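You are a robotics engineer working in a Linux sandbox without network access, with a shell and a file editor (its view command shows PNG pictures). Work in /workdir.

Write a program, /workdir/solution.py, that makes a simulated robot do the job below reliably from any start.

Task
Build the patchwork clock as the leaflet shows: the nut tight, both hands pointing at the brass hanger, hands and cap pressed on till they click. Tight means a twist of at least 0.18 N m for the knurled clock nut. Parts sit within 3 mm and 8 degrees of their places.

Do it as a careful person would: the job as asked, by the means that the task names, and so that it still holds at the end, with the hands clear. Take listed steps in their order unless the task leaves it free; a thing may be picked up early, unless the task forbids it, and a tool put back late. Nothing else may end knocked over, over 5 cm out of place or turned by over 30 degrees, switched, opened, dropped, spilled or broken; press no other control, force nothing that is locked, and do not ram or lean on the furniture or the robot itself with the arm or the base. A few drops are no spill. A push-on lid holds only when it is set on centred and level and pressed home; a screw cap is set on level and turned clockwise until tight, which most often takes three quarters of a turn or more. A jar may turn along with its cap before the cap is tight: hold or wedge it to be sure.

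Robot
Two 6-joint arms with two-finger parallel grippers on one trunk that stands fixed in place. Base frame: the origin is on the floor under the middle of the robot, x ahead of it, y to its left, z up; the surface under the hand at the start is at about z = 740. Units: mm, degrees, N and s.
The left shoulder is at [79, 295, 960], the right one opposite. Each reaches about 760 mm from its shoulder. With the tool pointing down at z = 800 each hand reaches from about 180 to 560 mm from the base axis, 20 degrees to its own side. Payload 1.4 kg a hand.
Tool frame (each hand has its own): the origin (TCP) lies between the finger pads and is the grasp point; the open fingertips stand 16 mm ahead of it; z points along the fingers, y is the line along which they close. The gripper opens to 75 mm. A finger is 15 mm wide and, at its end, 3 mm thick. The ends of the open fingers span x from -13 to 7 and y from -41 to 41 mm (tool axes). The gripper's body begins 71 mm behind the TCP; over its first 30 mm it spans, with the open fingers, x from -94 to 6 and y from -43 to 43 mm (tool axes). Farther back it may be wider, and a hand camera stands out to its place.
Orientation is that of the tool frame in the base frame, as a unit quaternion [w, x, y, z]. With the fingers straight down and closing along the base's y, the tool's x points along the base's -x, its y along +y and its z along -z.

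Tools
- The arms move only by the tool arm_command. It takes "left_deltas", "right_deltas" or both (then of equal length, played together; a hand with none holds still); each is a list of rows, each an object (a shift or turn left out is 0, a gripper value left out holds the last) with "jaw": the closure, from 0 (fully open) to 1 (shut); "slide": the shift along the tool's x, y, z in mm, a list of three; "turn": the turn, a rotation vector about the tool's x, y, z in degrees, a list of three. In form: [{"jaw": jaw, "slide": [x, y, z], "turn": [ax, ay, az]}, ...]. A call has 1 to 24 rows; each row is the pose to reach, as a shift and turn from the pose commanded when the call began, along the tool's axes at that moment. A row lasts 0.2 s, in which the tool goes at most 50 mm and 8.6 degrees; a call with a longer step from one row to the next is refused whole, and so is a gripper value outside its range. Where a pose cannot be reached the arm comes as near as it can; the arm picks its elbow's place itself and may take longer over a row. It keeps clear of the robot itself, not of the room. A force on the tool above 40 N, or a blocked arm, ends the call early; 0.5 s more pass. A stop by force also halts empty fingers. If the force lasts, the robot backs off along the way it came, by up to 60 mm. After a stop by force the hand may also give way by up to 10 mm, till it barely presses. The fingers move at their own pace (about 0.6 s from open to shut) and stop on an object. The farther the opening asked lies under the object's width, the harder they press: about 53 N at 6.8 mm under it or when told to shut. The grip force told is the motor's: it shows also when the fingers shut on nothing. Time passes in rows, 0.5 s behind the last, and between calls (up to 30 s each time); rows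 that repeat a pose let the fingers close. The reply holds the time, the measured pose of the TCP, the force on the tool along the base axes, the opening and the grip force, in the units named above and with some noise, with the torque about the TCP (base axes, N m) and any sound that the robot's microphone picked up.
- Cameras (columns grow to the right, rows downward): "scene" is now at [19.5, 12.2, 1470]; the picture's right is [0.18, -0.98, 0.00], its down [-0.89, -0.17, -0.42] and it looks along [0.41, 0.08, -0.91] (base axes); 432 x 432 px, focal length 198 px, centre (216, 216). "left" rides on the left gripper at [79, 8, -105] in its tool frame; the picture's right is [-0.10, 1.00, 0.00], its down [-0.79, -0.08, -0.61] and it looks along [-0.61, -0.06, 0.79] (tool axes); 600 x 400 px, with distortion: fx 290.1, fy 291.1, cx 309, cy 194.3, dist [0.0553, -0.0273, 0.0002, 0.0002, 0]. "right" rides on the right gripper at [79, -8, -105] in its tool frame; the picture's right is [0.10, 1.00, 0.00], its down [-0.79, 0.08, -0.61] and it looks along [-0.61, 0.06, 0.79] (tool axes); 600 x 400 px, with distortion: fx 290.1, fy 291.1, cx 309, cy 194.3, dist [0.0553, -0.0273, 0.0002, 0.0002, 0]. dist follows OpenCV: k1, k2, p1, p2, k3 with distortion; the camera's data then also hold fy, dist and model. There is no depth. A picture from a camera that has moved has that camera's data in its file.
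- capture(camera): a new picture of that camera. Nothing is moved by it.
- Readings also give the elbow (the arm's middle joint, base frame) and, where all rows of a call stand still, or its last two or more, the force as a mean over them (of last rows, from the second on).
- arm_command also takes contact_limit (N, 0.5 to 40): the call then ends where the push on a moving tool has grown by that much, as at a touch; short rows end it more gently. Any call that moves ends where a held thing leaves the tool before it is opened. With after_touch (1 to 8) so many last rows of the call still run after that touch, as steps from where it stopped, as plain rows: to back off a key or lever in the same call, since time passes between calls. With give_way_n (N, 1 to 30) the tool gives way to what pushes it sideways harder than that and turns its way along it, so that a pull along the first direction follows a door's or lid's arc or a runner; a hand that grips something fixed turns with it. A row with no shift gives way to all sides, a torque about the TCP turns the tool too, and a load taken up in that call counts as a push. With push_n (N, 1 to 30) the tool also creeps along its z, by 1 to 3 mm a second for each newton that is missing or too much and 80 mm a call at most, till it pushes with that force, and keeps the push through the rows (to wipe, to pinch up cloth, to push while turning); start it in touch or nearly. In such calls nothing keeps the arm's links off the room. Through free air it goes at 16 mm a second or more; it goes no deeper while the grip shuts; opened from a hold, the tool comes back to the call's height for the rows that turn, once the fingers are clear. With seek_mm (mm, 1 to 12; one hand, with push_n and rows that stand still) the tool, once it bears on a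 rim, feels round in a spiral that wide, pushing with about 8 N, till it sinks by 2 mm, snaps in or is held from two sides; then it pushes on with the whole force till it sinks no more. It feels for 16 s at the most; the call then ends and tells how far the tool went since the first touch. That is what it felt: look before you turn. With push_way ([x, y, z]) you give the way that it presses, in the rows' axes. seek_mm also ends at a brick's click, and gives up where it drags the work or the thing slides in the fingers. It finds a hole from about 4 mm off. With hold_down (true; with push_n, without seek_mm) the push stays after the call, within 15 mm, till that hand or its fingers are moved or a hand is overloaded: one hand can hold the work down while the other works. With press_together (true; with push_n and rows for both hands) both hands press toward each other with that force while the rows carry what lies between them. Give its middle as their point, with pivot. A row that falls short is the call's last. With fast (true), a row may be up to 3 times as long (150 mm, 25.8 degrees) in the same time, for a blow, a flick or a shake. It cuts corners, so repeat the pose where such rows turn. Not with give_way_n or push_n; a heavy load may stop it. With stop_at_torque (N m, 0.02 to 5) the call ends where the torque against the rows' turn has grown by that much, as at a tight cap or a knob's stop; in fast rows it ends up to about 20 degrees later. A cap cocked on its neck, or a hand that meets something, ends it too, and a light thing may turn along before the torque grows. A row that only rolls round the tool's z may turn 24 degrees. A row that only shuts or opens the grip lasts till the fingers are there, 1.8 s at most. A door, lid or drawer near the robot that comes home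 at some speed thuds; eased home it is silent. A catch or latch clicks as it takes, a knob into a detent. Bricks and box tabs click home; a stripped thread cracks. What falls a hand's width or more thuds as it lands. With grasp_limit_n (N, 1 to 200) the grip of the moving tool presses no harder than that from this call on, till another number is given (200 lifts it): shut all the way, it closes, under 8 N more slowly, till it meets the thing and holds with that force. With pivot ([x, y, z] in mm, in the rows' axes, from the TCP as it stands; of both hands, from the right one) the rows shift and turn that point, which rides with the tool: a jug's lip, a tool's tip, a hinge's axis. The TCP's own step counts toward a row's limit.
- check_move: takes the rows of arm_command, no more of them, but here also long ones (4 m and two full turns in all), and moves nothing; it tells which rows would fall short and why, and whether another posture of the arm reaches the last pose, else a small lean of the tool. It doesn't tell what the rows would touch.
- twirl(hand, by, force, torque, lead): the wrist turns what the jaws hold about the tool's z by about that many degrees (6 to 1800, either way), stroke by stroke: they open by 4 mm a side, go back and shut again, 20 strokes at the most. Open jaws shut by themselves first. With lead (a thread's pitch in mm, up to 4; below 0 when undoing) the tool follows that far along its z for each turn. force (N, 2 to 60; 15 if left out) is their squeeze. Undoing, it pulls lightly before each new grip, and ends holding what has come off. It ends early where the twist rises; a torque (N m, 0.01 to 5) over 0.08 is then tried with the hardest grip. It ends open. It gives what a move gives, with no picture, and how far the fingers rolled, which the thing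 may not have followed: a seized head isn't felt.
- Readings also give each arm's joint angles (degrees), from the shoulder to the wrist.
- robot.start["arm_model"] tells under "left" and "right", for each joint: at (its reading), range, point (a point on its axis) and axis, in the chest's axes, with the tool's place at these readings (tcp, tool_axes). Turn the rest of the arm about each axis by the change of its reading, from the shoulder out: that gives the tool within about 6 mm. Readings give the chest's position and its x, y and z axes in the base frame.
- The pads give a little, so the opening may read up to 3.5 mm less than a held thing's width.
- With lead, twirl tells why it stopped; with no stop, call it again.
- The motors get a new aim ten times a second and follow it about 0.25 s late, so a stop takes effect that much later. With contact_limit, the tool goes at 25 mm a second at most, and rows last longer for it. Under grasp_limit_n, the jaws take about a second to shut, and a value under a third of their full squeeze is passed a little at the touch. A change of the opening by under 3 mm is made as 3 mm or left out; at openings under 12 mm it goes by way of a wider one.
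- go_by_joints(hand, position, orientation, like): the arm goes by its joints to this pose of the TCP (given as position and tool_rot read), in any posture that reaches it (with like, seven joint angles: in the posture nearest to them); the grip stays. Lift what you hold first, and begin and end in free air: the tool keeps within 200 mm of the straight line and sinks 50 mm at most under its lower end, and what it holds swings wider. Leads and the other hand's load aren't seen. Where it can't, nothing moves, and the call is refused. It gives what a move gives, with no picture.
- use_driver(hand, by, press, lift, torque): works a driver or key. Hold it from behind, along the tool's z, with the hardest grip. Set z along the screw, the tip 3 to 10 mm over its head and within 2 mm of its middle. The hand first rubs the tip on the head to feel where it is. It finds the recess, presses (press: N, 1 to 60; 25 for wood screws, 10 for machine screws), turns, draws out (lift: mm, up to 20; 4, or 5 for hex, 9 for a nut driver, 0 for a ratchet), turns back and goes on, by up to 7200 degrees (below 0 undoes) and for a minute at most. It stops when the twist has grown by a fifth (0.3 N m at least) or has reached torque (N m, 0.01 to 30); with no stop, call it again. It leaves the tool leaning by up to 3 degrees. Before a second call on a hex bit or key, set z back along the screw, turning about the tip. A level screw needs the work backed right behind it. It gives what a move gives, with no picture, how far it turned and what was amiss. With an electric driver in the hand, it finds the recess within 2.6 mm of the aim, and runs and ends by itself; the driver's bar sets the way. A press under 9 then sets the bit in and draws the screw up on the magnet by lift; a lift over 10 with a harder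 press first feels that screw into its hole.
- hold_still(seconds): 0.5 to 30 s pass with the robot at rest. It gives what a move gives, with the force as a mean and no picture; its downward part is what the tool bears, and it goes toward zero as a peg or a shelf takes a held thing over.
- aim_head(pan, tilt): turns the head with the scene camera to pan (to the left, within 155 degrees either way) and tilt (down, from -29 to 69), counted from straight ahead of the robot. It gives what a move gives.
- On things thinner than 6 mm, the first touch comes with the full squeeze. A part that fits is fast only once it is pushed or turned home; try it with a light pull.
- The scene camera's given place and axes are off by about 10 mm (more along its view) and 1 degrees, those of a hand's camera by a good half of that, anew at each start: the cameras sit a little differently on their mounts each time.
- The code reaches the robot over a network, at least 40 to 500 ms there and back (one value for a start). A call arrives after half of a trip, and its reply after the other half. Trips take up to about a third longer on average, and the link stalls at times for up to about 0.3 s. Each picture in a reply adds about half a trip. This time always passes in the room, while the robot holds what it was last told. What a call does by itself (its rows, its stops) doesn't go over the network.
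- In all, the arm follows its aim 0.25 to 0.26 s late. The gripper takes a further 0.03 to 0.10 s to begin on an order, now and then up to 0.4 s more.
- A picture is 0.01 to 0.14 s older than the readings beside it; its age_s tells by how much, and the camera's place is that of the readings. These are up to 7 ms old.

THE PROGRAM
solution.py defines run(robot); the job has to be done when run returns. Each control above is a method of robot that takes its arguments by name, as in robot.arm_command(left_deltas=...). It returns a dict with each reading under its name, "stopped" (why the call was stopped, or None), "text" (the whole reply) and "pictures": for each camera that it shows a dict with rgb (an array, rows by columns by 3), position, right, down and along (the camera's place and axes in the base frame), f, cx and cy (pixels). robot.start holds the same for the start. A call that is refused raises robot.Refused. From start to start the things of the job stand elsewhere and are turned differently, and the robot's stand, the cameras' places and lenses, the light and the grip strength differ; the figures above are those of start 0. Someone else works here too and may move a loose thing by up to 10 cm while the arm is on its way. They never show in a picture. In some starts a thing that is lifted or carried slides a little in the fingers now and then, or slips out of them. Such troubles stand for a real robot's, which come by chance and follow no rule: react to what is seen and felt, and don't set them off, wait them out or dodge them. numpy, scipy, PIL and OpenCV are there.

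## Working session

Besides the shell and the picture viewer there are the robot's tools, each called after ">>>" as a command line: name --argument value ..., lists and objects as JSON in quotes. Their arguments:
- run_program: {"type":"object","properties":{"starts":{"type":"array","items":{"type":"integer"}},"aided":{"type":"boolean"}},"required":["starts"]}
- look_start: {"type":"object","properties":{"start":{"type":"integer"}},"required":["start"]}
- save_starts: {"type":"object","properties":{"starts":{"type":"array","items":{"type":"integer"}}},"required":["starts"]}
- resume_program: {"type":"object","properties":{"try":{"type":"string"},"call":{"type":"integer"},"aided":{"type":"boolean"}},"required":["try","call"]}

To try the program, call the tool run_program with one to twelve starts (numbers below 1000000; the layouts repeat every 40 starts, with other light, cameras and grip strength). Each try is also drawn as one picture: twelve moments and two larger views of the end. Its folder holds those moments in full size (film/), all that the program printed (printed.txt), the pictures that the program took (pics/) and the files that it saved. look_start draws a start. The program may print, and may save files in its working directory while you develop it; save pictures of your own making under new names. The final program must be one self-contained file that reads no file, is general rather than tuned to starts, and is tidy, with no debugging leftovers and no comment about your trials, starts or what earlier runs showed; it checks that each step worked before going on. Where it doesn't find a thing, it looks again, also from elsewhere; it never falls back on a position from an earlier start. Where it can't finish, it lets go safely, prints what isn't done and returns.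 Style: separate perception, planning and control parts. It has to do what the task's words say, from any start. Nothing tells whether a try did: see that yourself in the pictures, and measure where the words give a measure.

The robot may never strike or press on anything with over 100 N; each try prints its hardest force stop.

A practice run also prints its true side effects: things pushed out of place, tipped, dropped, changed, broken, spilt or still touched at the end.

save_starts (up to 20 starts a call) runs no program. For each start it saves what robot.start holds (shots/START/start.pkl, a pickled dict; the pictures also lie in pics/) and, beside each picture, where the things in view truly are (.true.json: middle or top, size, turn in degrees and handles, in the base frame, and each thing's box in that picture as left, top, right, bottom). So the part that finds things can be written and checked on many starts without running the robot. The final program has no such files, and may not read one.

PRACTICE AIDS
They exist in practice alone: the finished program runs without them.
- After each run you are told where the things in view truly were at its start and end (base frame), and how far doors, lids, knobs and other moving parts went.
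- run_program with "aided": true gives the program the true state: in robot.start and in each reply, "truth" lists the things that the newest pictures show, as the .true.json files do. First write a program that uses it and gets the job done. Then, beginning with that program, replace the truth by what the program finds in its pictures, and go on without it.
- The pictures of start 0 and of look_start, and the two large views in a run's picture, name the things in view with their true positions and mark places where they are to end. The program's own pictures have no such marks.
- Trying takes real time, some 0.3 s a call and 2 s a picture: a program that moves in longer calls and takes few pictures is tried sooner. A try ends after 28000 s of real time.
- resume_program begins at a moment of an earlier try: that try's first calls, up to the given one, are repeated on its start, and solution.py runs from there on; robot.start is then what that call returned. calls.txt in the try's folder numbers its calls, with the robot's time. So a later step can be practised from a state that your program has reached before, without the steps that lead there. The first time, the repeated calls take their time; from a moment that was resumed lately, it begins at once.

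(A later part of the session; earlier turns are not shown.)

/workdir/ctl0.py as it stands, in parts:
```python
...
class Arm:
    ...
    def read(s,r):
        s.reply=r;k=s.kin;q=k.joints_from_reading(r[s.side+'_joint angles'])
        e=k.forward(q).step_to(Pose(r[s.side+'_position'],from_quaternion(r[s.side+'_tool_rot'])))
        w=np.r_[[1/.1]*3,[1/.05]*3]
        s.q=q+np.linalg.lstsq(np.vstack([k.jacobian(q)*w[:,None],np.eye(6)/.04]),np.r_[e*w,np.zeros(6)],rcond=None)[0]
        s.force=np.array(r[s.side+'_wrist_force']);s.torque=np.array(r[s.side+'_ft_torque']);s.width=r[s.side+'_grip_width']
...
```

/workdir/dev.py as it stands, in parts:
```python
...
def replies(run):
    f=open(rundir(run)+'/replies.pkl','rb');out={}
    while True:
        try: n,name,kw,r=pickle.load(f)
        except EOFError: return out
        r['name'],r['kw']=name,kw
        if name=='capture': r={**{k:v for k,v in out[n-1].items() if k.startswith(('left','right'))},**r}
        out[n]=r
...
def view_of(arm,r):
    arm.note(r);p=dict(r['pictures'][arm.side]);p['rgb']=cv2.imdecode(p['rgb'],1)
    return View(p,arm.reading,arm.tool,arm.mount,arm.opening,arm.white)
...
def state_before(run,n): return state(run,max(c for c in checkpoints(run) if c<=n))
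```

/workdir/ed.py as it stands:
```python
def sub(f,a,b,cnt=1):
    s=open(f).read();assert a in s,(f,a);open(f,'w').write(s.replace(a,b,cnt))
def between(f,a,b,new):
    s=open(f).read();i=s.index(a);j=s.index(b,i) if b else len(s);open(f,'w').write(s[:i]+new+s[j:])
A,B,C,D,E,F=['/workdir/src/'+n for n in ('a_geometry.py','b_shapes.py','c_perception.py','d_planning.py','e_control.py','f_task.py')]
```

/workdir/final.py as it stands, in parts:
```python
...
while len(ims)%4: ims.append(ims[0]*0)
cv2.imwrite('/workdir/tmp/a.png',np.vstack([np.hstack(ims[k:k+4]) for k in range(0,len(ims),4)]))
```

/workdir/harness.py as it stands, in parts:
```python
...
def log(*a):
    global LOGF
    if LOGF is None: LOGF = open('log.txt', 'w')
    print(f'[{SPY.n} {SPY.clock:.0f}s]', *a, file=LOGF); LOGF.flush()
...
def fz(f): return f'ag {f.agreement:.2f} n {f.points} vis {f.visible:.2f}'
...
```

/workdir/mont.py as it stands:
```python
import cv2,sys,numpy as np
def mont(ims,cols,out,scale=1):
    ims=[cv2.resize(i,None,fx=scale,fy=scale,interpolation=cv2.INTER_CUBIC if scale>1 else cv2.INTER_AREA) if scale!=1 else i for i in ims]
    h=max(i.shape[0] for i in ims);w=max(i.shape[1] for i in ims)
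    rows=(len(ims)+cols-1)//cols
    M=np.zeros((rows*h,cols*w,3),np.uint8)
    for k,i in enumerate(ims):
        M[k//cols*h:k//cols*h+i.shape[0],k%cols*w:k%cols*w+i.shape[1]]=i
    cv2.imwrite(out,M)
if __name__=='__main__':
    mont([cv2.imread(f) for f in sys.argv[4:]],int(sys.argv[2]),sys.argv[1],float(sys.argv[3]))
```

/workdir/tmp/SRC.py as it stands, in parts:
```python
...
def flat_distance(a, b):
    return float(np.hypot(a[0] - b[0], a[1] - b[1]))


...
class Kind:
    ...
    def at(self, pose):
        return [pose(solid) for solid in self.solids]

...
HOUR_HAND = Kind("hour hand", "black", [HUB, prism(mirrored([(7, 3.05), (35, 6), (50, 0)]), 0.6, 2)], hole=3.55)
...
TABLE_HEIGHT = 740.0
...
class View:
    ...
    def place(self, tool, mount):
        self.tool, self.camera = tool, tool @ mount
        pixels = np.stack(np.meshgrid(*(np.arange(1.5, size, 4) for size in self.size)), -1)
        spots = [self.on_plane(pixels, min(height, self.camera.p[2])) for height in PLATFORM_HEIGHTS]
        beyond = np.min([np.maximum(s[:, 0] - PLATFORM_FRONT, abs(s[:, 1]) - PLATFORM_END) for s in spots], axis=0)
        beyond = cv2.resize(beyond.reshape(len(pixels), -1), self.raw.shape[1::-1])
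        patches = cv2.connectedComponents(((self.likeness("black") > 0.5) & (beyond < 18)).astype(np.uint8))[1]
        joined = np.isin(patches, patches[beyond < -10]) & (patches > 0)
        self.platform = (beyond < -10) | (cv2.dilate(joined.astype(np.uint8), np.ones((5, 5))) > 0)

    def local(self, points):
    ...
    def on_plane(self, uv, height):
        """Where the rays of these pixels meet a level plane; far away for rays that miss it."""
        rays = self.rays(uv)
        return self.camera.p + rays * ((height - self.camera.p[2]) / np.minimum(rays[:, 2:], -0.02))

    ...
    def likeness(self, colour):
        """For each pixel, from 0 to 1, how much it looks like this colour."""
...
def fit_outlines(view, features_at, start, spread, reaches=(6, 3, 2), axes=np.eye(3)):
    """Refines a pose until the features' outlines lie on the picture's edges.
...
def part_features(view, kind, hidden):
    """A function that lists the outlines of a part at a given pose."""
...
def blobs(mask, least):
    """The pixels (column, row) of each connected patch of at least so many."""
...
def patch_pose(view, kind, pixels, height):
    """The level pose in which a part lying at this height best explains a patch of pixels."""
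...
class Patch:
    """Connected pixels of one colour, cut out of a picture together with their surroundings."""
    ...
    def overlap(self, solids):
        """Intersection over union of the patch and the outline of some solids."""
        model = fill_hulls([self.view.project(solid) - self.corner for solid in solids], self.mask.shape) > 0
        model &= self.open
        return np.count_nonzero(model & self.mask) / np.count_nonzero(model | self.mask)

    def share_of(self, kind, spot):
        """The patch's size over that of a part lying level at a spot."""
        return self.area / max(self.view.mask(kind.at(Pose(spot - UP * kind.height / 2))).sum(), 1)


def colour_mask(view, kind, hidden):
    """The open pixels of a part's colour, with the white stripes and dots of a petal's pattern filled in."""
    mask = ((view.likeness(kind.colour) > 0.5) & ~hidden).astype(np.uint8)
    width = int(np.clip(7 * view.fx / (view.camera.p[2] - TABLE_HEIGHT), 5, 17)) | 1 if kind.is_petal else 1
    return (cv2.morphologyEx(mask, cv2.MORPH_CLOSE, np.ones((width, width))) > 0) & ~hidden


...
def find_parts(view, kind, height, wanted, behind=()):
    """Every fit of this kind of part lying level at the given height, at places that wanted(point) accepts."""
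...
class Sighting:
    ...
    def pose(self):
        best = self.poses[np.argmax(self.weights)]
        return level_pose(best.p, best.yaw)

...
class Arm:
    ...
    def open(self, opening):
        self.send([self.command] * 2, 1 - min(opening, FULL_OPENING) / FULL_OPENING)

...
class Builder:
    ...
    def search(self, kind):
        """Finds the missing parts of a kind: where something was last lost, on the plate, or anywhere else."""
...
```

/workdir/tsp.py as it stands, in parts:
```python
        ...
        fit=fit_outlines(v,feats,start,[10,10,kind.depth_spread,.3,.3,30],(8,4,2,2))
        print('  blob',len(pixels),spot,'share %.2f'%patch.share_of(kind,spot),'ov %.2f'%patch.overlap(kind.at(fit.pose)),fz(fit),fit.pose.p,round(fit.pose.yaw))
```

```bash
cd /workdir && sed -n 330,612p src/d_planning.py
```

```text
    ends = distinct([end for end in ends if end.cost < ends[0].cost + 3], 3)
    starts = distinct([start for start in starts if start.arm is ends[0].arm], 2) + distinct(starts, 3)

    def awkwardness(spot, room):
        return (sum(abs(flat_distance(spot, s.arm.kin.base) - 350) for s in (starts[-1], ends[0]))
                + 0.3 * flat_distance(spot, part.pose.p) - 3 * min(room, 45))

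    best = None
    for count, (spot, _) in enumerate(sorted(scene.free_spots(part), key=lambda s: awkwardness(*s))[:150]):
        if best and count > 10:
            break
        poses = [pose for yaw in range(0, 360, 20) for pose in [kind.centred(level_pose(spot, yaw))]
                 if flat_distance(pose.p, part.pose.p) > 15 or abs(wrap(yaw - part.pose.yaw)) > 25 and not kind.is_round]
        for group in [poses] if kind.is_round else [[pose] for pose in poses]:
            downs, ups = ([(Stance(scene, s.arm, kind, pose, s.grip), s) for s in side for pose in group]
                          for side in (starts, ends))
            downs, ups = ([(here.cost + there.cost, here, there) for here, there in side
                           if here.cost < np.inf and here.is_clear(heights, here.grip.opening)]
                          for side in (downs, ups))
            if downs and ups:
                (down_cost, down, start), (up_cost, _, _) = (min(side, key=lambda o: o[0]) for side in (downs, ups))
                if best is None or down_cost + 2 * up_cost < best.cost:
                    best = Plan(part, start, down, None, down_cost + 2 * up_cost)
    return best


def plan_righting(scene, part, starts, reserved=()):
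    """Where to set down a part that lies anyhow, turned as near to upright as the hand can lean."""
    kind, heights = part.kind, Heights(scene.solids([part]), 8)
    options = [(start.cost + 0.25 * abs(lean) + 0.4 * tilt + 0.6 * max(tilt - 35, 0), index, lean)
               for index, start in enumerate(starts) for lean in range(-35, 41, 5)
               for tilt in [abs(wrap(start.grip.lean - lean))]]
    spots = scene.free_spots(part, reserved)
    for cost, index, lean in sorted(options)[:40]:
        start = starts[index]
        arm, grip = start.arm, start.grip
        turned = Pose(R=rot_y(-lean) @ TOOL_DOWN @ grip.tool.R.T)
        pads = (turned @ grip.tool)(np.vstack(finger_points(PAD_OUTLINE, grip.span)))
        turned = turned.raised(-np.vstack([pads, *kind.at(turned)])[:, 2].min())
        spots.sort(key=lambda s: abs(flat_distance(s[0], arm.kin.base) - 330) + 0.3 * flat_distance(s[0], part.pose.p)
                   - 3 * min(s[1], 45))
        poses = [kind.centred(level_pose(spot, yaw) @ turned) for spot, _ in spots[:12] for yaw in range(0, 360, 30)]
        downs = stances(scene, [arm], kind, poses, [grip], heights)
        if downs:
            return Plan(part, start, downs[0], None, cost)
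    return None


def plan_clearing(scene, arms, part):
    """A carry that takes away a neighbour which keeps the hand from a part."""
    near = [other for other in scene.loose if other is not part and flat_distance(other.pose.p, part.pose.p) < 190]
    for others in [[other] for other in near] + list(itertools.combinations(near, 2)):
        for stance in pick_stances(scene, arms, part, others)[:1]:
            return plan_righting(scene, others[0], pick_stances(scene, arms, others[0]), [stance.tool(PALM.mean(0))])
    return None


def plan_carry(scene, arms, parts, seats):
    """The next carry for these alike parts and their free seats; None if there is no way."""
    starts = {part: pick_stances(scene, arms, part) for part in parts}
    for part in parts:
        if not starts[part]:
            plan = plan_clearing(scene, arms, part)
        else:
            plan = None if part.on_table else plan_righting(scene, part, starts[part])
        if plan:
            return plan
    parts = [part for part in parts if part.on_table]
    if not parts:
        return None
    ends = {seat: seat_stances(scene, arms, parts[0].kind, seat) for seat in seats}
    options = []
    for part in filter(starts.get, parts):
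        for seat in filter(ends.get, seats):
            relay_cost = starts[part][0].cost + 2 * ends[seat][0].cost + RELAY_COST
            options.append((relay_cost - 2 * ends[seat][0].cost, part, seat, None))
            pair = best_pair(starts[part], ends[seat])
            if pair:
                options.append((pair[0].cost + 2 * (pair[1].cost - ends[seat][0].cost), part, seat, pair))

    def with_the_rest(option):
        rest = [other[0] for other in options if other[1] is not option[1] and other[2] is not option[2]]
        return 1.01 * option[0] + min(rest, default=0)

    for cost, part, seat, pair in sorted(options, key=with_the_rest):
        plan = Plan(part, *pair, seat, cost) if pair else plan_relay(scene, part, starts[part], ends[seat])
        if plan:
            return plan
    return next(filter(None, (plan_righting(scene, part, starts[part]) for part in parts)), None)


def plan_shift(scene, arms):
    """A better place for a plate that is hard to reach or crowds a part, and the parts to clear away first."""
    now = scene.level_plate
    parts = [(part, np.vstack(part.kind.at(part.pose))[:, :2]) for part in scene.loose if part.on_table]
    hanger = now.R[:2, 0] * 108

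    def crowded(place, gap):
        return [part for part, points in parts
                if np.linalg.norm(points - place, axis=1).min() < PLATE_RADIUS + gap
                or np.linalg.norm(points - place - hanger, axis=1).min() < 12 + gap]

    stuck, petals_left = crowded(now.p[:2], 2), scene.unfinished()[0].is_petal

    def cost(place, gap=12):
        stretch = min(flat_distance(place, arm.kin.base) for arm in arms) - PRESS_REACH
        remoteness = max(place[0] - 470, 320 - place[0], abs(place[1]) - 250, 0 if petals_left else stretch, 0)
        crowding = sum(60 + 3 * max(PLATE_RADIUS - flat_distance(place, part.pose.p), 0) if part in stuck else 25
                       for part in crowded(place, gap))
        return remoteness + crowding + 0.15 * flat_distance(place, now.p)

    if cost(now.p[:2], 2) < 22:
        return None, []
    best = min((now.p[:2] + [x, y] for x in range(-120, 81, 5) for y in range(-160, 161, 10) if np.hypot(x, y) >= 20),
               key=cost)
    if cost(best) > cost(now.p[:2], 2) - 15:
        return None, []
    return np.r_[best, FACE_HEIGHT], [part for part in crowded(best, 12) if part not in stuck]


def plan_slide(scene, arms, place):
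    """The stance from which the plate can be slid to a place, held by its shaft or by the medallion on it."""
    span, tips = (2 * SHAFT_STEPS[-1][0], 18.0) if scene.free_seats(MEDALLION) else (2 * MEDALLION.radius, 15.0)
    heights, options = Heights([solid for kind, seat in scene.built if kind.is_hand
                                for solid in kind.at(scene.level_plate @ seat)], 2), []
    for arm, lean, pose in itertools.product(arms, range(-20, 41, 10), turns_of(NUT, scene.level_plate, 30)):
        grip = Grip(((0, 0), 90, span), lean, tips)
        pair = [Stance(scene, arm, NUT, at, grip) for at in (pose, Pose(place, pose.R))]
        if pair[0].is_clear(heights, grip.opening):
            options.append((pair[0].cost + pair[1].cost, pair[0]))
    cost, start = min(options, key=lambda option: option[0])
    return start if cost < np.inf else None


def plan_pull(scene, arms, part):
    """An arm, its pose with the shut fingertips on a part that is too far out to grip, and the shift to draw that in.

    Rolled onto its side, the hand can lean out farther than it does to grip. The tips hook over the far edge if they can.
    """
    kind, place, options = part.kind, part.pose.p, []
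    cloud, maps = gripper_cloud(0), [Heights(scene.solids([part]), margin) for margin in (4, 14)]
    arms = [arm for arm in arms if part.on_table and flat_distance(place, arm.kin.base) > 560]
    for arm, lean, roll, swing in itertools.product(arms, (45, 50, 55, 60), range(-110, 111, 10), range(-40, 41, 20)):
        out = rot_z(bearing(place - arm.kin.base) + swing)
        R, shift = out @ rot_y(-lean) @ rot_z(roll) @ TOOL_DOWN, -70 * out[:, 0]
        if flat_distance(place + shift, scene.plate.p) < PLATE_RADIUS + kind.radius + 5:
            continue
        for beyond in ((kind.solids[0] @ part.pose.R.T @ out[:, 0]).max() + 5, 3):
            tool = Pose(place + beyond * out[:, 0] + UP * kind.height - R @ FINGERTIP, R)
            q = arm.kin.inverse(tool)
            if min(arm.kin.margin(q), arm.kin.margin(arm.kin.inverse(tool.raised(16)))) > 4:
                swept, body = np.vstack([tool(cloud) + share * shift for share in (0, 0.5, 1)]), tool(BODY_CLOUD)
                clear, roomy = (heights.clearance(swept) > 4 for heights in maps)
                repeats = sum(np.linalg.norm(tool.step_to(other)) < 30 for other in scene.pulls)
                cost = (overhang(scene, arm.kin, q, place) + 0.5 * lean + 0.2 * abs(swing) + 25 * (beyond == 3) - 10 * roomy
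                        + 0.1 * body[:, 0].max() - 0.5 * min(body[:, 2].min(), TABLE_HEIGHT + 35) + 15 * repeats)
                options += [(cost, (arm, tool, shift))] if clear else []
    return min(options, key=lambda option: option[0])[1] if options else None


def plan_press(scene, arms, kind):
    """The stance in which both fingertips stand on top of a part on the shaft, on either side of the shaft."""
    def cost(stance):
        command = stance.q + stance.arm.wind_up(FINGERTIP, -HARDEST_PUSH * UP, q=stance.q)
        return stance.cost + abs(stance.grip.lean) + 0.5 * max(10 - body_clearance(stance.arm.kin, command), 0)

    span = 2.0 if kind is CAP else 2 * kind.hole + 3
    grips = [Grip(((0, 0), 90, span), lean, kind.height) for lean in (-5, 0, 5, 10)]
    found = stances(scene, arms, kind, turns_of(NUT, scene.level_plate @ SEATS[kind][0]), grips,
                    Heights([s for part in scene.loose for s in part.kind.at(part.pose)], 3), span)
    return min(found, key=cost, default=None)


def plan_strokes(scene, arms):
    """The stance from which the nut can be turned clockwise the farthest, and by how many degrees."""
    heights, best = Heights(scene.solids(bare=True), 1), (-np.inf, None, 0)
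    seat = scene.level_plate.raised(NUT_GRIP_HEIGHT)
    for arm, grip in itertools.product(arms, GRIPS[NUT]):
        ring = [Stance(scene, arm, NUT, seat @ level_pose([0, 0, 0], -yaw), grip) for yaw in range(0, 360, 10)]
        good = [s.cost < 25 and s.cramp < 8 and arm.kin.margin(s.q) > 9 and s.is_clear(heights, 40) for s in ring]
        for first in np.flatnonzero(good):
            run = [ring[first]]
            while len(run) < 19 and good[(first + len(run)) % 36]:
                if abs(ring[(first + len(run)) % 36].q - run[-1].q).max() > 25:
                    break
                run.append(ring[(first + len(run)) % 36])
            worth = 10 * len(run) - 2 * abs(grip.lean) - 2 * np.mean([stance.cost for stance in run])
            if worth > best[0] and len(run) > 3:
                best = (worth, run[0], 10 * (len(run) - 1))
    return best[1:]


class Search:
    """Where a seat's mouth may truly lie around the place at which it is seen, given the strokes that missed it.

    clearance: by how much the mouth is wider than what goes into it, a side; span: how far out the strokes end.
    """

    def __init__(self, clearance, span):
        steps = np.linspace(-3, 3, 41)
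        self.spots = np.array([[x, y] for x in steps for y in steps])
        self.clearance, self.span = clearance, span
        self.odds = 1 / (1 + np.square(self.spots).sum(1) / 1.5) ** 3
        self.pull = 1.2                                 # the friction (N) that a stroke has to overcome
        self.start = self.end = None

    def passed(self, start, end):
        """How surely a stroke finds the mouth, for each place where it may lie."""
        stroke = (end - start)[:2]
        along = np.clip((self.spots - start[:2]) @ stroke / (stroke @ stroke + 1e-6), 0, 1)
        return ramp(self.clearance - np.linalg.norm(start[:2] + np.outer(along, stroke) - self.spots, axis=1), 0, 0.8)

    def next_stroke(self, here, handy):
        """The best shift from where the last stroke has ended; strokes along the handy way go the truest."""
        def promise(end):
            stroke = (end - here)[:2]
            return (self.odds @ self.passed(here, end)) * (1 + abs(stroke @ handy[:2]) / (np.linalg.norm(stroke) + 1))

        if self.start is not None:
            self.odds *= 1 - 0.75 * self.passed(self.start, here)
            shortfall = (self.end - here)[:2] @ (self.end - self.start)[:2] / flat_distance(self.end, self.start)
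            self.pull = np.clip(self.pull + 0.15 * shortfall, 0.4, 2.6)
        self.start, self.end = here, max((self.span * rot_z(angle)[:, 0] for angle in range(0, 360, 8)), key=promise)
        return (self.end - here)[:2]


def view_poses(scene, arm, target, distances, count):
    """Tool poses, with their joints, from which a point shows in the free upper part of the picture.

    For each distance, so many of those that look down on it the most steeply.
    """
    kin, chosen = arm.kin, []
    for distance in distances:
        found = []
        for lean, roll, aside, sight in itertools.product(range(-20, 51, 10), range(-90, 91, 30), range(-40, 41, 20),
                                                          SIGHT_LINES):
            R = rot_z(bearing(target - kin.base)) @ rot_x(aside) @ rot_y(-lean) @ rot_z(roll) @ TOOL_DOWN
            tool = Pose(target - R @ (distance * sight + arm.mount.p), R)
            slant = np.degrees(np.arccos(-R[2] @ sight))
            if slant > 60 or tool.p[2] < 865 or not 190 < tool.p[0] < scene.safe_x or kin.sign * tool.p[1] > 90:
                continue
            q = kin.inverse(tool)
            if kin.margin(q) > 8 and body_clearance(kin, q) > 25 and sideways(kin, q) < scene.safe_y(kin):
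                screened = screening(tool(arm.mount.p), target - [30, 0, 0])
                found.append((slant + 0.25 * abs(roll) + 0.3 * abs(aside) + 80 * abs(sight[1]) + screened, tool, q))
        chosen += [(tool, q) for _, tool, q in sorted(found, key=lambda f: f[0])[:count]]
    return chosen


def varied(poses, count, trait):
    """Of (tool, joints) pairs, the first and those that differ the most from it and from each other in a trait."""
    chosen = poses[:1]
    while len(chosen) < min(count, len(poses)):
        chosen.append(max(poses, key=lambda pose: min(np.linalg.norm(trait(*pose) - trait(*c)) for c in chosen)))
    return [tool for tool, _ in sorted(chosen, key=lambda pose: pose[1][5])]


def air_path(scene, arm, goal, load):
    """Joint waypoints to a tool pose that keep the gripper and the points of its load over everything, and inboard."""
    kin, start = arm.kin, arm.tool
    corners = [start, goal]
    if flat_distance(start.p, goal.p) > 110 or min(start.p[0], goal.p[0]) < 235:
        corners[1:1] = [pose.shifted([np.clip(x, 300, scene.safe_x) - x, 0, 0])
                        for pose, x in ((pose, pose(FINGERTIP)[0]) for pose in (start, goal))]
    joints = [arm.q] + [kin.nearest(pose, FINGERTIP) for pose in corners[1:]]
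    poses = []
    for a, b, qa, qb in zip(corners, corners[1:], joints, joints[1:]):
        steps = int(max(np.linalg.norm(a.p - b.p) / 20, abs(qb - qa).max() / 6)) + 1
        for share in np.linspace(0, 1, steps + 1)[bool(poses):]:
            pose = kin.forward(qa + (qb - qa) * share)
            poses.append(pose.shifted(a(FINGERTIP) + (b(FINGERTIP) - a(FINGERTIP)) * share - pose(FINGERTIP)))
    limit = max(scene.safe_y(kin), sideways(kin, joints[0]), sideways(kin, joints[-1]))
    poses = [pose.shifted([0, kin.sign * max(sideways(kin, kin.nearest(pose, FINGERTIP)) - limit, 0), 0]) for pose in poses]
    heights = Heights(scene.solids(), 22)
    cloud = np.vstack([gripper_cloud(arm.opening), *load])
    need = np.array([max(14 - heights.clearance(pose(cloud)), 0) for pose in poses])
    apart = abs(np.subtract.outer(np.arange(len(poses)), np.arange(len(poses))))
    lift = np.maximum(need - 12 * np.maximum(apart - 2, 0), 0).max(1)
    poses = ([poses[0].raised(h) for h in np.arange(8, lift[0], 8)] + [p.raised(h) for p, h in zip(poses, lift)]
             + [poses[-1].raised(h) for h in np.arange(0, lift[-1], 8)[::-1]])
    return [kin.nearest(pose, FINGERTIP) for pose in poses]
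```

```bash
cd /workdir && cat > t42.py <<'EOF'
from dev import *
run='042_start42';R=replies(run)
ims=[]
for n in (947,949,954,958,1138,1170,1183,1338):
    while not R[n].get('pictures'): n+=1
    b=state_before(run,n);arm=b.arms[1];v=view_of(arm,R[n])
    hidden=v.hidden()
    m=colour_mask(v,HOUR_HAND,hidden)
    fits=find_parts(v,HOUR_HAND,TABLE_HEIGHT,lambda p: flat_distance(p,[180,-270])<130)
    print(n,'cam',v.camera.p,[(f.pose.p,round(f.pose.yaw),round(f.agreement,2),round(f.visible,2)) for f in fits])
    for px in blobs(m,12):
        spot=v.on_plane(px.mean(0),746)[0]
        if flat_distance(spot,[180,-270])>60: continue
        patch=Patch(v,px,hidden)
        start=max(patch_pose(v,HOUR_HAND,px,740),key=lambda pose: patch.overlap(HOUR_HAND.at(pose)))
        fit=fit_outlines(v,part_features(v,HOUR_HAND,hidden),start,[10,10,.1,.3,.3,30],(5,3,2))
        print('   blob',len(px),spot,'share %.2f'%patch.share_of(HOUR_HAND,spot),'ov %.2f'%patch.overlap(HOUR_HAND.at(fit.pose)),fz(fit),fit.pose.p,fit.pose.yaw)
    im=np.ascontiguousarray(v.raw[...,::-1]).copy()
    im[v.platform]=im[v.platform]*.5+[120,0,0]
    im[m]=[0,0,255]
    im=cv2.resize(im[70:230,200:440],None,fx=400/240,fy=400/240,interpolation=cv2.INTER_NEAREST);cv2.putText(im,str(n),(3,14),0,.5,(0,255,255));ims.append(im)
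cv2.imwrite('tmp/a.png',np.vstack([np.hstack(ims[k:k+4]) for k in range(0,len(ims),4)]))
EOF
python t42.py
```

```text
947 cam [ 185.24 -286.46  932.69] [(array([ 193.87, -268.75,  739.99]), 92, 0.91, 0.69)]
   blob 1169 [ 191.94 -265.95  746.  ] share 0.77 ov 0.63 ag 0.91 n 81 vis 0.69 [ 193.87 -268.75  739.99] 92.2976963577465
   blob 252 [ 189.27 -230.8   746.  ] share 0.17 ov 0.24 ag 0.00 n 0 vis 0.47 [ 188.25 -232.33  740.  ] 68.54448139653525
949 cam [ 177.39 -285.78  901.84] []
   blob 2141 [ 192.31 -266.05  746.  ] share 1.04 ov 0.42 ag 0.09 n 11 vis 0.80 [ 185.32 -265.42  740.  ] 0.47643820426494143
   blob 1538 [ 181.34 -219.6   746.  ] share 0.74 ov 0.55 ag 0.18 n 15 vis 0.56 [ 182.36 -240.2   740.  ] 91.12870551625724
954 cam [ 175.16 -286.87  893.5 ] []
   blob 6924 [ 201.98 -263.86  746.  ] share 3.10 ov 0.33 ag 0.28 n 39 vis 0.85 [ 176.8  -274.89  740.  ] 20.699189192910094
   blob 13 [ 191.71 -296.17  746.  ] share 0.01 ov 0.02 ag 0.00 n 0 vis 0.26 [ 198.79 -296.67  740.  ] -1.8815398428667958
958 cam [ 175.48 -286.55  891.86] []
   blob 2632 [ 226.5  -254.28  746.  ] share 1.20 ov 0.49 ag 0.00 n 0 vis 0.46 [ 232.02 -243.75  740.  ] -112.39091397302579
1138 cam [ 165.12 -286.09  934.06] []
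1170 cam [ 164.14 -284.14  935.27] []
1183 cam [ 162.81 -286.77  933.73] []
1338 cam [ 163.15 -286.86  933.33] []
```

View /workdir/tmp/a.png

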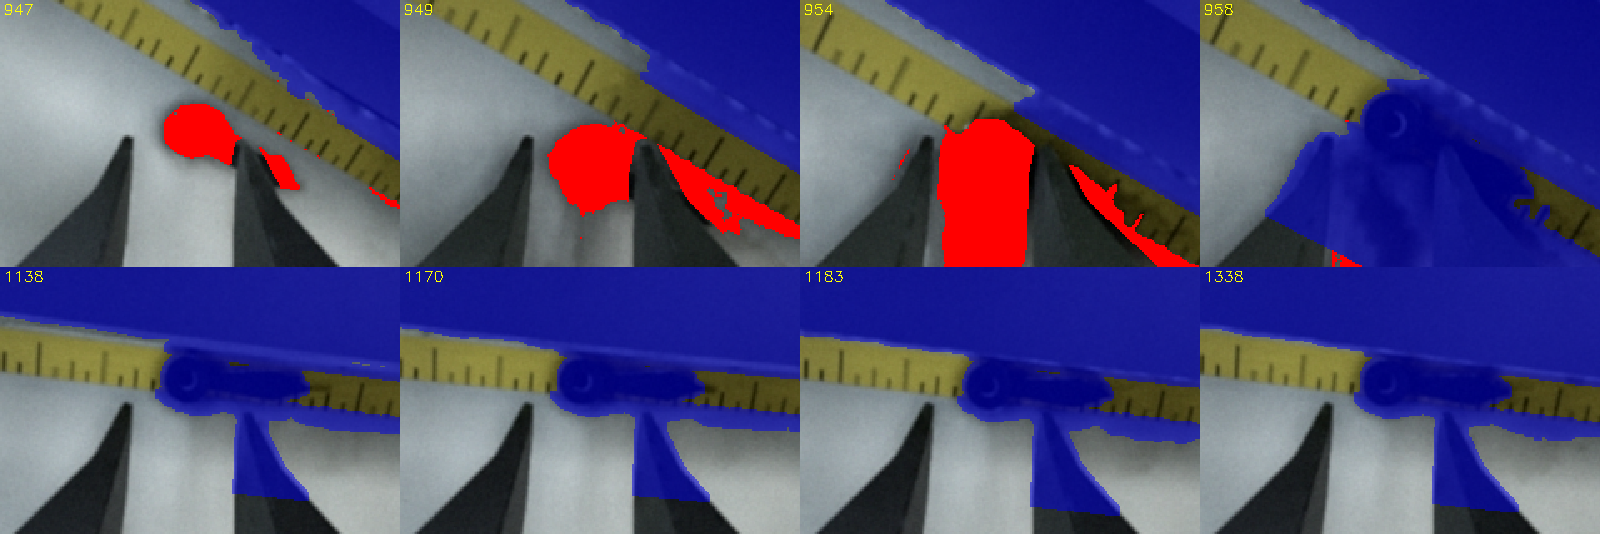

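```bash
cd /workdir && cat > tblade.py <<'EOF'
import glob,re
for f in sorted(glob.glob('runs/0[34]*/log.txt')):
    L=open(f).read().splitlines()
    for i,l in enumerate(L):
        m=re.search(r"PLAN \('(hour|minute) hand', '(\w+)', 'lean', (-?\d+), 'exact', False.*?array\(\[(.*?)\]",l)
        if not m or m[3]=='47': continue
        out=[]
        for k in L[i+1:i+70]:
            if 'PLAN' in k or 'SET_DOWN' in k: break
            if 'sink left' in k: out.append('sink '+k.split('left')[1].split()[0])
            elif ' fit ' in k and 'hand' in k and out: out.append('ag '+k.split('ag')[1].split()[0])
            elif 'squeeze' in k: out.append('SQ'+k.split('squeeze')[1])
            elif 'TROUBLE' in k: out.append(k[k.index('TROUBLE'):][:50])
        if out: print(f[5:-8],l.split()[0],m[1],m[3],re.sub(r'\s+',' ',m[4])[:16],*out)
EOF
python tblade.py | tail -70
```

```text
036_start5 [1235 hour 0  445.28, -313.56 sink 3.78 ag 0.89 SQ 15.5
037_start2 [810 hour -25  192.77, -264.89 TROUBLE in sight_part the hour hand is no longer t ag 0.37 ag 0.26 ag 0.43 ag 0.29 ag 0.34 ag 0.29 ag 0.39 ag 0.29 ag 0.99 ag 0.95 ag 0.99 ag 0.95 ag 0.94 ag 0.95 ag 0.99 ag 0.97 ag 0.35 ag 0.25 ag 0.38 ag 0.29 ag 0.94 ag 0.95 ag 0.99 ag 0.95 ag 0.94 ag 0.95 ag 0.99 ag 0.95 ag 0.99 ag 0.95 ag 0.99 ag 0.95
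037_start2 [822 hour -25  193.18, -267.97 TROUBLE in sight_part the hour hand is no longer t TROUBLE in travel the right arm stopped: stopped i ag 0.98 ag 0.92 ag 0.98 ag 0.92 ag 0.98 ag 0.92 ag 0.99 ag 0.93 ag 0.34 ag 0.27 ag 0.40 ag 0.33 ag 0.98 ag 0.90 ag 0.98 ag 0.81 ag 0.37 ag 0.36 ag 0.43 ag 0.38 ag 0.95 ag 0.88 ag 0.97 ag 0.83 ag 0.98 ag 0.92 ag 0.99 ag 0.93 ag 0.98 ag 0.91 ag 0.98 ag 0.92
037_start2 [846 hour -25  192.66, -267.86 TROUBLE in sight_part the hour hand is no longer t ag 0.33 ag 0.34 ag 0.40 ag 0.34 ag 0.94 ag 0.90 ag 0.93 ag 0.91 ag 0.94 ag 0.92 ag 0.94 ag 0.91 ag 0.32 ag 0.39 ag 0.32 ag 0.37 ag 0.96 ag 0.90 ag 0.94 ag 0.91 ag 0.30 ag 0.41 ag 0.36 ag 0.38 ag 0.93 ag 0.93 ag 0.94 ag 0.90 ag 0.96 ag 0.91 ag 0.94 ag 0.91
037_start2 [854 hour -25  193.16, -268.02 TROUBLE in sight_part the hour hand is no longer t ag 0.96 ag 0.95 ag 0.96 ag 0.95 ag 0.37 ag 0.31 ag 0.34 ag 0.24 ag 0.96 ag 0.95 ag 0.96 ag 0.93 ag 0.97 ag 0.93 ag 0.96 ag 0.96 ag 0.97 ag 0.95 ag 0.96 ag 0.95 ag 0.40 ag 0.25 ag 0.38 ag 0.24 ag 0.97 ag 0.95 ag 0.94 ag 0.93 ag 0.97 ag 0.93 ag 0.96 ag 0.96
037_start2 [863 hour -25  193.28, -267.87 TROUBLE in sight_part the hour hand is no longer t TROUBLE in travel the right arm stopped: stopped i ag 0.41 ag 0.32 ag 0.40 ag 0.26 ag 0.98 ag 0.92 ag 0.99 ag 0.92 ag 0.39 ag 0.31 ag 0.39 ag 0.30 ag 0.97 ag 0.92 ag 0.99 ag 0.92 ag 0.99 ag 0.93 ag 0.97 ag 0.92 ag 0.38 ag 0.28 ag 0.40 ag 0.31 ag 0.97 ag 0.92 ag 0.97 ag 0.92 ag 0.99 ag 0.92 ag 0.97 ag 0.93
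037_start2 [887 hour -25  192.74, -267.24 TROUBLE in sight_part the hour hand is no longer t ag 0.34 ag 0.28 ag 0.42 ag 0.26 ag 0.96 ag 0.92 ag 0.94 ag 0.94 ag 0.96 ag 0.96 ag 0.96 ag 0.96 ag 0.42 ag 0.35 ag 0.42 ag 0.39 ag 0.96 ag 0.94 ag 0.94 ag 0.96 ag 0.38 ag 0.24 ag 0.41 ag 0.29 ag 0.96 ag 0.95 ag 0.94 ag 0.95 ag 0.93 ag 0.94 ag 0.91 ag 0.94
037_start2 [895 hour -25  193.25, -268.01 TROUBLE in sight_part the hour hand is no longer t
038_start13 [943 minute 0  477.63, -281.01 sink 6.23 ag 0.79 sink 4.45 ag 0.79 SQ 15.6
038_start19 [1222 minute 0  516.12, -307.73 sink 4.60 ag 0.70 SQ 15.6
038_start2 [995 hour -25  192.02, -265.1  sink 4.32 ag 0.39 sink 4.23 ag 0.37 SQ 15.7
041_start13 [966 minute 0  477.23, -280.7  sink 6.30 ag 0.75 SQ 15.6
041_start15 [1274 minute 35  521.79, -255.62 sink 3.34 ag 0.48 SQ 16.3
041_start17 [1046 minute 0  331.58, -316.18 sink 6.04 ag 0.80 sink 4.52 ag 0.82 SQ 15.7
042_start42 [941 hour -25  194.46, -269.84 sink 7.41 ag 0.00 sink 2.80 ag 0.00 sink 3.64 ag 0.00 SQ 0.0
042_start42 [1134 hour -25  173.73, -275.11 TROUBLE in sight_part the hour hand is no longer t
042_start42 [1163 hour -25  169.25, -274.57 TROUBLE in sight_part the hour hand is no longer t ag 0.95 ag 0.85 ag 0.92 ag 0.81 ag 0.48 ag 0.25 ag 0.42 ag 0.53 ag 0.93 ag 0.83 ag 0.93 ag 0.84 ag 0.47 ag 0.47 ag 0.46 ag 0.46 ag 0.50 ag 0.33 ag 0.46 ag 0.47 ag 0.94 ag 0.85 ag 0.92 ag 0.83 ag 0.92 ag 0.79 ag 0.93 ag 0.84 ag 0.95 ag 0.79 ag 0.92 ag 0.84
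042_start42 [1179 hour -25  168.29, -275.72 TROUBLE in sight_part the hour hand is no longer t ag 0.83 ag 0.68 ag 0.86 ag 0.66 ag 0.88 ag 0.80 ag 0.88 ag 0.79 ag 0.40 ag 0.44 ag 0.39 ag 0.49 ag 0.40 ag 0.34 ag 0.41 ag 0.46 ag 0.88 ag 0.82 ag 0.88 ag 0.80 ag 0.47 ag 0.49 ag 0.48 ag 0.47 ag 0.91 ag 0.78 ag 0.88 ag 0.80 ag 0.89 ag 0.81 ag 0.88 ag 0.80
042_start42 [1194 hour -25  168.46, -275.64 TROUBLE in sight_part the hour hand is no longer t ag 0.50 ag 0.46 ag 0.35 ag 0.42 ag 0.90 ag 0.85 ag 0.90 ag 0.86 ag 0.48 ag 0.48 ag 0.57 ag 0.46 ag 0.90 ag 0.87 ag 0.90 ag 0.86 ag 0.43 ag 0.41 ag 0.37 ag 0.36 ag 0.86 ag 0.78 ag 0.80 ag 0.76 ag 0.88 ag 0.87 ag 0.90 ag 0.86 ag 0.88 ag 0.85 ag 0.90 ag 0.86
042_start42 [1207 hour -25  167.22, -276.02 TROUBLE in sight_part the hour hand is no longer t ag 0.95 ag 0.83 ag 0.95 ag 0.81 ag 0.26 ag 0.36 ag 0.37 ag 0.43 ag 0.60 ag 0.41 ag 0.57 ag 0.38 ag 0.95 ag 0.83 ag 0.95 ag 0.81 ag 0.95 ag 0.83 ag 0.95 ag 0.81 ag 0.97 ag 0.86 ag 0.95 ag 0.82 ag 0.97 ag 0.82 ag 0.95 ag 0.82 ag 0.95 ag 0.83 ag 0.95 ag 0.82
042_start42 [1220 hour -25  168.53, -275.62 TROUBLE in sight_part the hour hand is no longer t ag 0.32 ag 0.00 ag 0.35 ag 0.00 ag 0.47 ag 0.00 ag 0.48 ag 0.00 ag 0.30 ag 0.00 ag 0.30 ag 0.00 ag 0.21 ag 0.00 ag 0.20 ag 0.00 ag 0.29 ag 0.00 ag 0.31 ag 0.00 ag 0.35 ag 0.00 ag 0.44 ag 0.00 ag 0.47 ag 0.00 ag 0.49 ag 0.00 ag 0.39 ag 0.00 ag 0.41 ag 0.00 ag 0.71 ag 0.00 ag 0.56 ag 0.00 ag 0.67 ag 0.00 ag 0.75 ag 0.00 ag 0.61 ag 0.67 ag 0.39 ag 0.58 ag 0.58 ag 0.76 ag 0.39 ag 0.72 ag 0.53 ag 0.73
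042_start42 [1322 hour -25  169.74, -274.84 TROUBLE in sight_part the hour hand is no longer t ag 0.92 ag 0.92 ag 0.89 ag 0.91 ag 0.79 ag 0.76 ag 0.83 ag 0.79 ag 0.28 ag 0.33 ag 0.30 ag 0.43 ag 0.40 ag 0.24 ag 0.34 ag 0.28 ag 0.94 ag 0.92 ag 0.89 ag 0.91 ag 0.92 ag 0.92 ag 0.89 ag 0.91 ag 0.91 ag 0.92 ag 0.89 ag 0.91 ag 0.89 ag 0.92 ag 0.89 ag 0.91
042_start42 [1334 hour -25  167.79, -275.82 TROUBLE in sight_part the hour hand is no longer t
042_start44 [810 minute 0  431.79, -328.34 sink 6.00 ag 0.74 sink 4.33 ag 0.75 SQ 17.1
042_start45 [886 minute 25  465.87, -456.9  sink 2.88 ag 0.75 sink 3.83 ag 0.76 SQ 16.7
042_start57 [1111 minute 0  328.8 , -316.32 sink 6.65 ag 0.75 sink 4.40 ag 0.73 SQ 15.6
```

```bash
cd /workdir && cat > e1.py <<'EOF'
from ed import *
sub(C,'''        patches = cv2.connectedComponents(((self.likeness("black") > 0.5) & (beyond < 18)).astype(np.uint8))[1]
        joined = np.isin(patches, patches[beyond < -10]) & (patches > 0)
        self.platform = (beyond < -10) | (cv2.dilate(joined.astype(np.uint8), np.ones((5, 5))) > 0)
''','''        dark = ((beyond < -10) | (beyond < 18) & (self.likeness("black") > 0.5)).astype(np.uint8)
        bulk = cv2.distanceTransform(cv2.medianBlur(dark, 5), cv2.DIST_L2, 5) > 30      # too broad to be a clock hand
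        self.platform = (beyond < -10) | (cv2.distanceTransform((~bulk).astype(np.uint8), cv2.DIST_L2, 5) < 33)
''')
EOF
python e1.py; python t42.py
```

```text
947 cam [ 185.24 -286.46  932.69] [(array([ 193.87, -268.75,  739.99]), 92, 0.91, 0.69)]
   blob 143 [ 156.69 -246.35  746.  ] share 0.08 ov 0.28 ag 0.19 n 6 vis 0.22 [ 153.02 -244.72  740.  ] -94.35760488577759
   blob 1169 [ 191.94 -265.95  746.  ] share 0.77 ov 0.63 ag 0.91 n 81 vis 0.69 [ 193.87 -268.75  739.99] 92.2976963577465
   blob 147 [ 159.36 -214.8   746.  ] share 0.09 ov 0.26 ag 0.21 n 11 vis 0.40 [ 154.71 -210.06  740.  ] 84.38625368856356
   blob 252 [ 189.27 -230.8   746.  ] share 0.17 ov 0.24 ag 0.00 n 0 vis 0.47 [ 188.25 -232.33  740.  ] 68.54448139653525
949 cam [ 177.39 -285.78  901.84] []
   blob 2141 [ 192.31 -266.05  746.  ] share 1.04 ov 0.42 ag 0.09 n 11 vis 0.80 [ 185.32 -265.42  740.  ] 0.47643820426494143
   blob 1538 [ 181.34 -219.6   746.  ] share 0.74 ov 0.55 ag 0.18 n 15 vis 0.56 [ 182.36 -240.2   740.  ] 91.12870551625724
954 cam [ 175.16 -286.87  893.5 ] []
   blob 892 [ 159.27 -253.01  746.  ] share 0.36 ov 0.74 ag 0.41 n 18 vis 0.27 [ 159.17 -261.81  740.  ] 95.65384415909368
   blob 18 [ 169.8 -280.3  746. ] share 0.01 ov 0.02 ag 0.00 n 0 vis 0.62 [ 172.78 -285.15  740.  ] -58.122902657842545
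   blob 22 [ 178.46 -288.45  746.  ] share 0.01 ov 0.32 ag 0.00 n 0 vis 0.14 [ 186.52 -286.3   740.  ] 15.383759545306104
   blob 13 [ 191.71 -296.17  746.  ] share 0.01 ov 0.02 ag 0.00 n 0 vis 0.26 [ 198.79 -296.67  740.  ] -1.8815398428667958
   blob 20 [ 168.87 -234.94  746.  ] share 0.01 ov 0.07 ag 0.29 n 10 vis 0.22 [ 175.62 -230.55  740.  ] 24.962916333552986
   blob 15 [ 173.41 -222.81  746.  ] share 0.01 ov 0.10 ag 0.00 n 0 vis 0.15 [ 181.33 -220.58  740.  ] 1.9463977748956331
   blob 2475 [ 224.86 -254.48  746.  ] share 1.14 ov 0.49 ag 0.00 n 0 vis 0.46 [ 231.95 -251.48  740.  ] -160.49095605872745
958 cam [ 175.48 -286.55  891.86] []
   blob 120 [ 167.49 -234.73  746.  ] share 0.05 ov 0.28 ag 0.28 n 16 vis 0.36 [ 174.07 -236.27  740.  ] 75.02354336079452
   blob 13 [ 172.56 -222.47  746.  ] share 0.01 ov 0.06 ag 0.00 n 0 vis 0.18 [ 180.42 -222.41  740.  ] 23.51377865682121
   blob 2746 [ 225.88 -253.96  746.  ] share 1.26 ov 0.47 ag 0.00 n 0 vis 0.48 [ 230.82 -243.29  740.  ] -109.2107646945509
1138 cam [ 165.12 -286.09  934.06] []
1170 cam [ 164.14 -284.14  935.27] [(array([ 170.87, -275.29,  739.99]), 92, 0.66, 0.84)]
   blob 2629 [ 172.71 -250.64  746.  ] share 1.77 ov 0.54 ag 0.66 n 72 vis 0.84 [ 170.87 -275.29  739.99] 92.24655941350926
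1183 cam [ 162.81 -286.77  933.73] []
1338 cam [ 163.15 -286.86  933.33] []
   blob 3534 [ 175.77 -210.77  746.  ] share 2.28 ov 0.36 ag 0.48 n 42 vis 0.66 [ 171.03 -275.31  740.  ] 88.53057479462805
```

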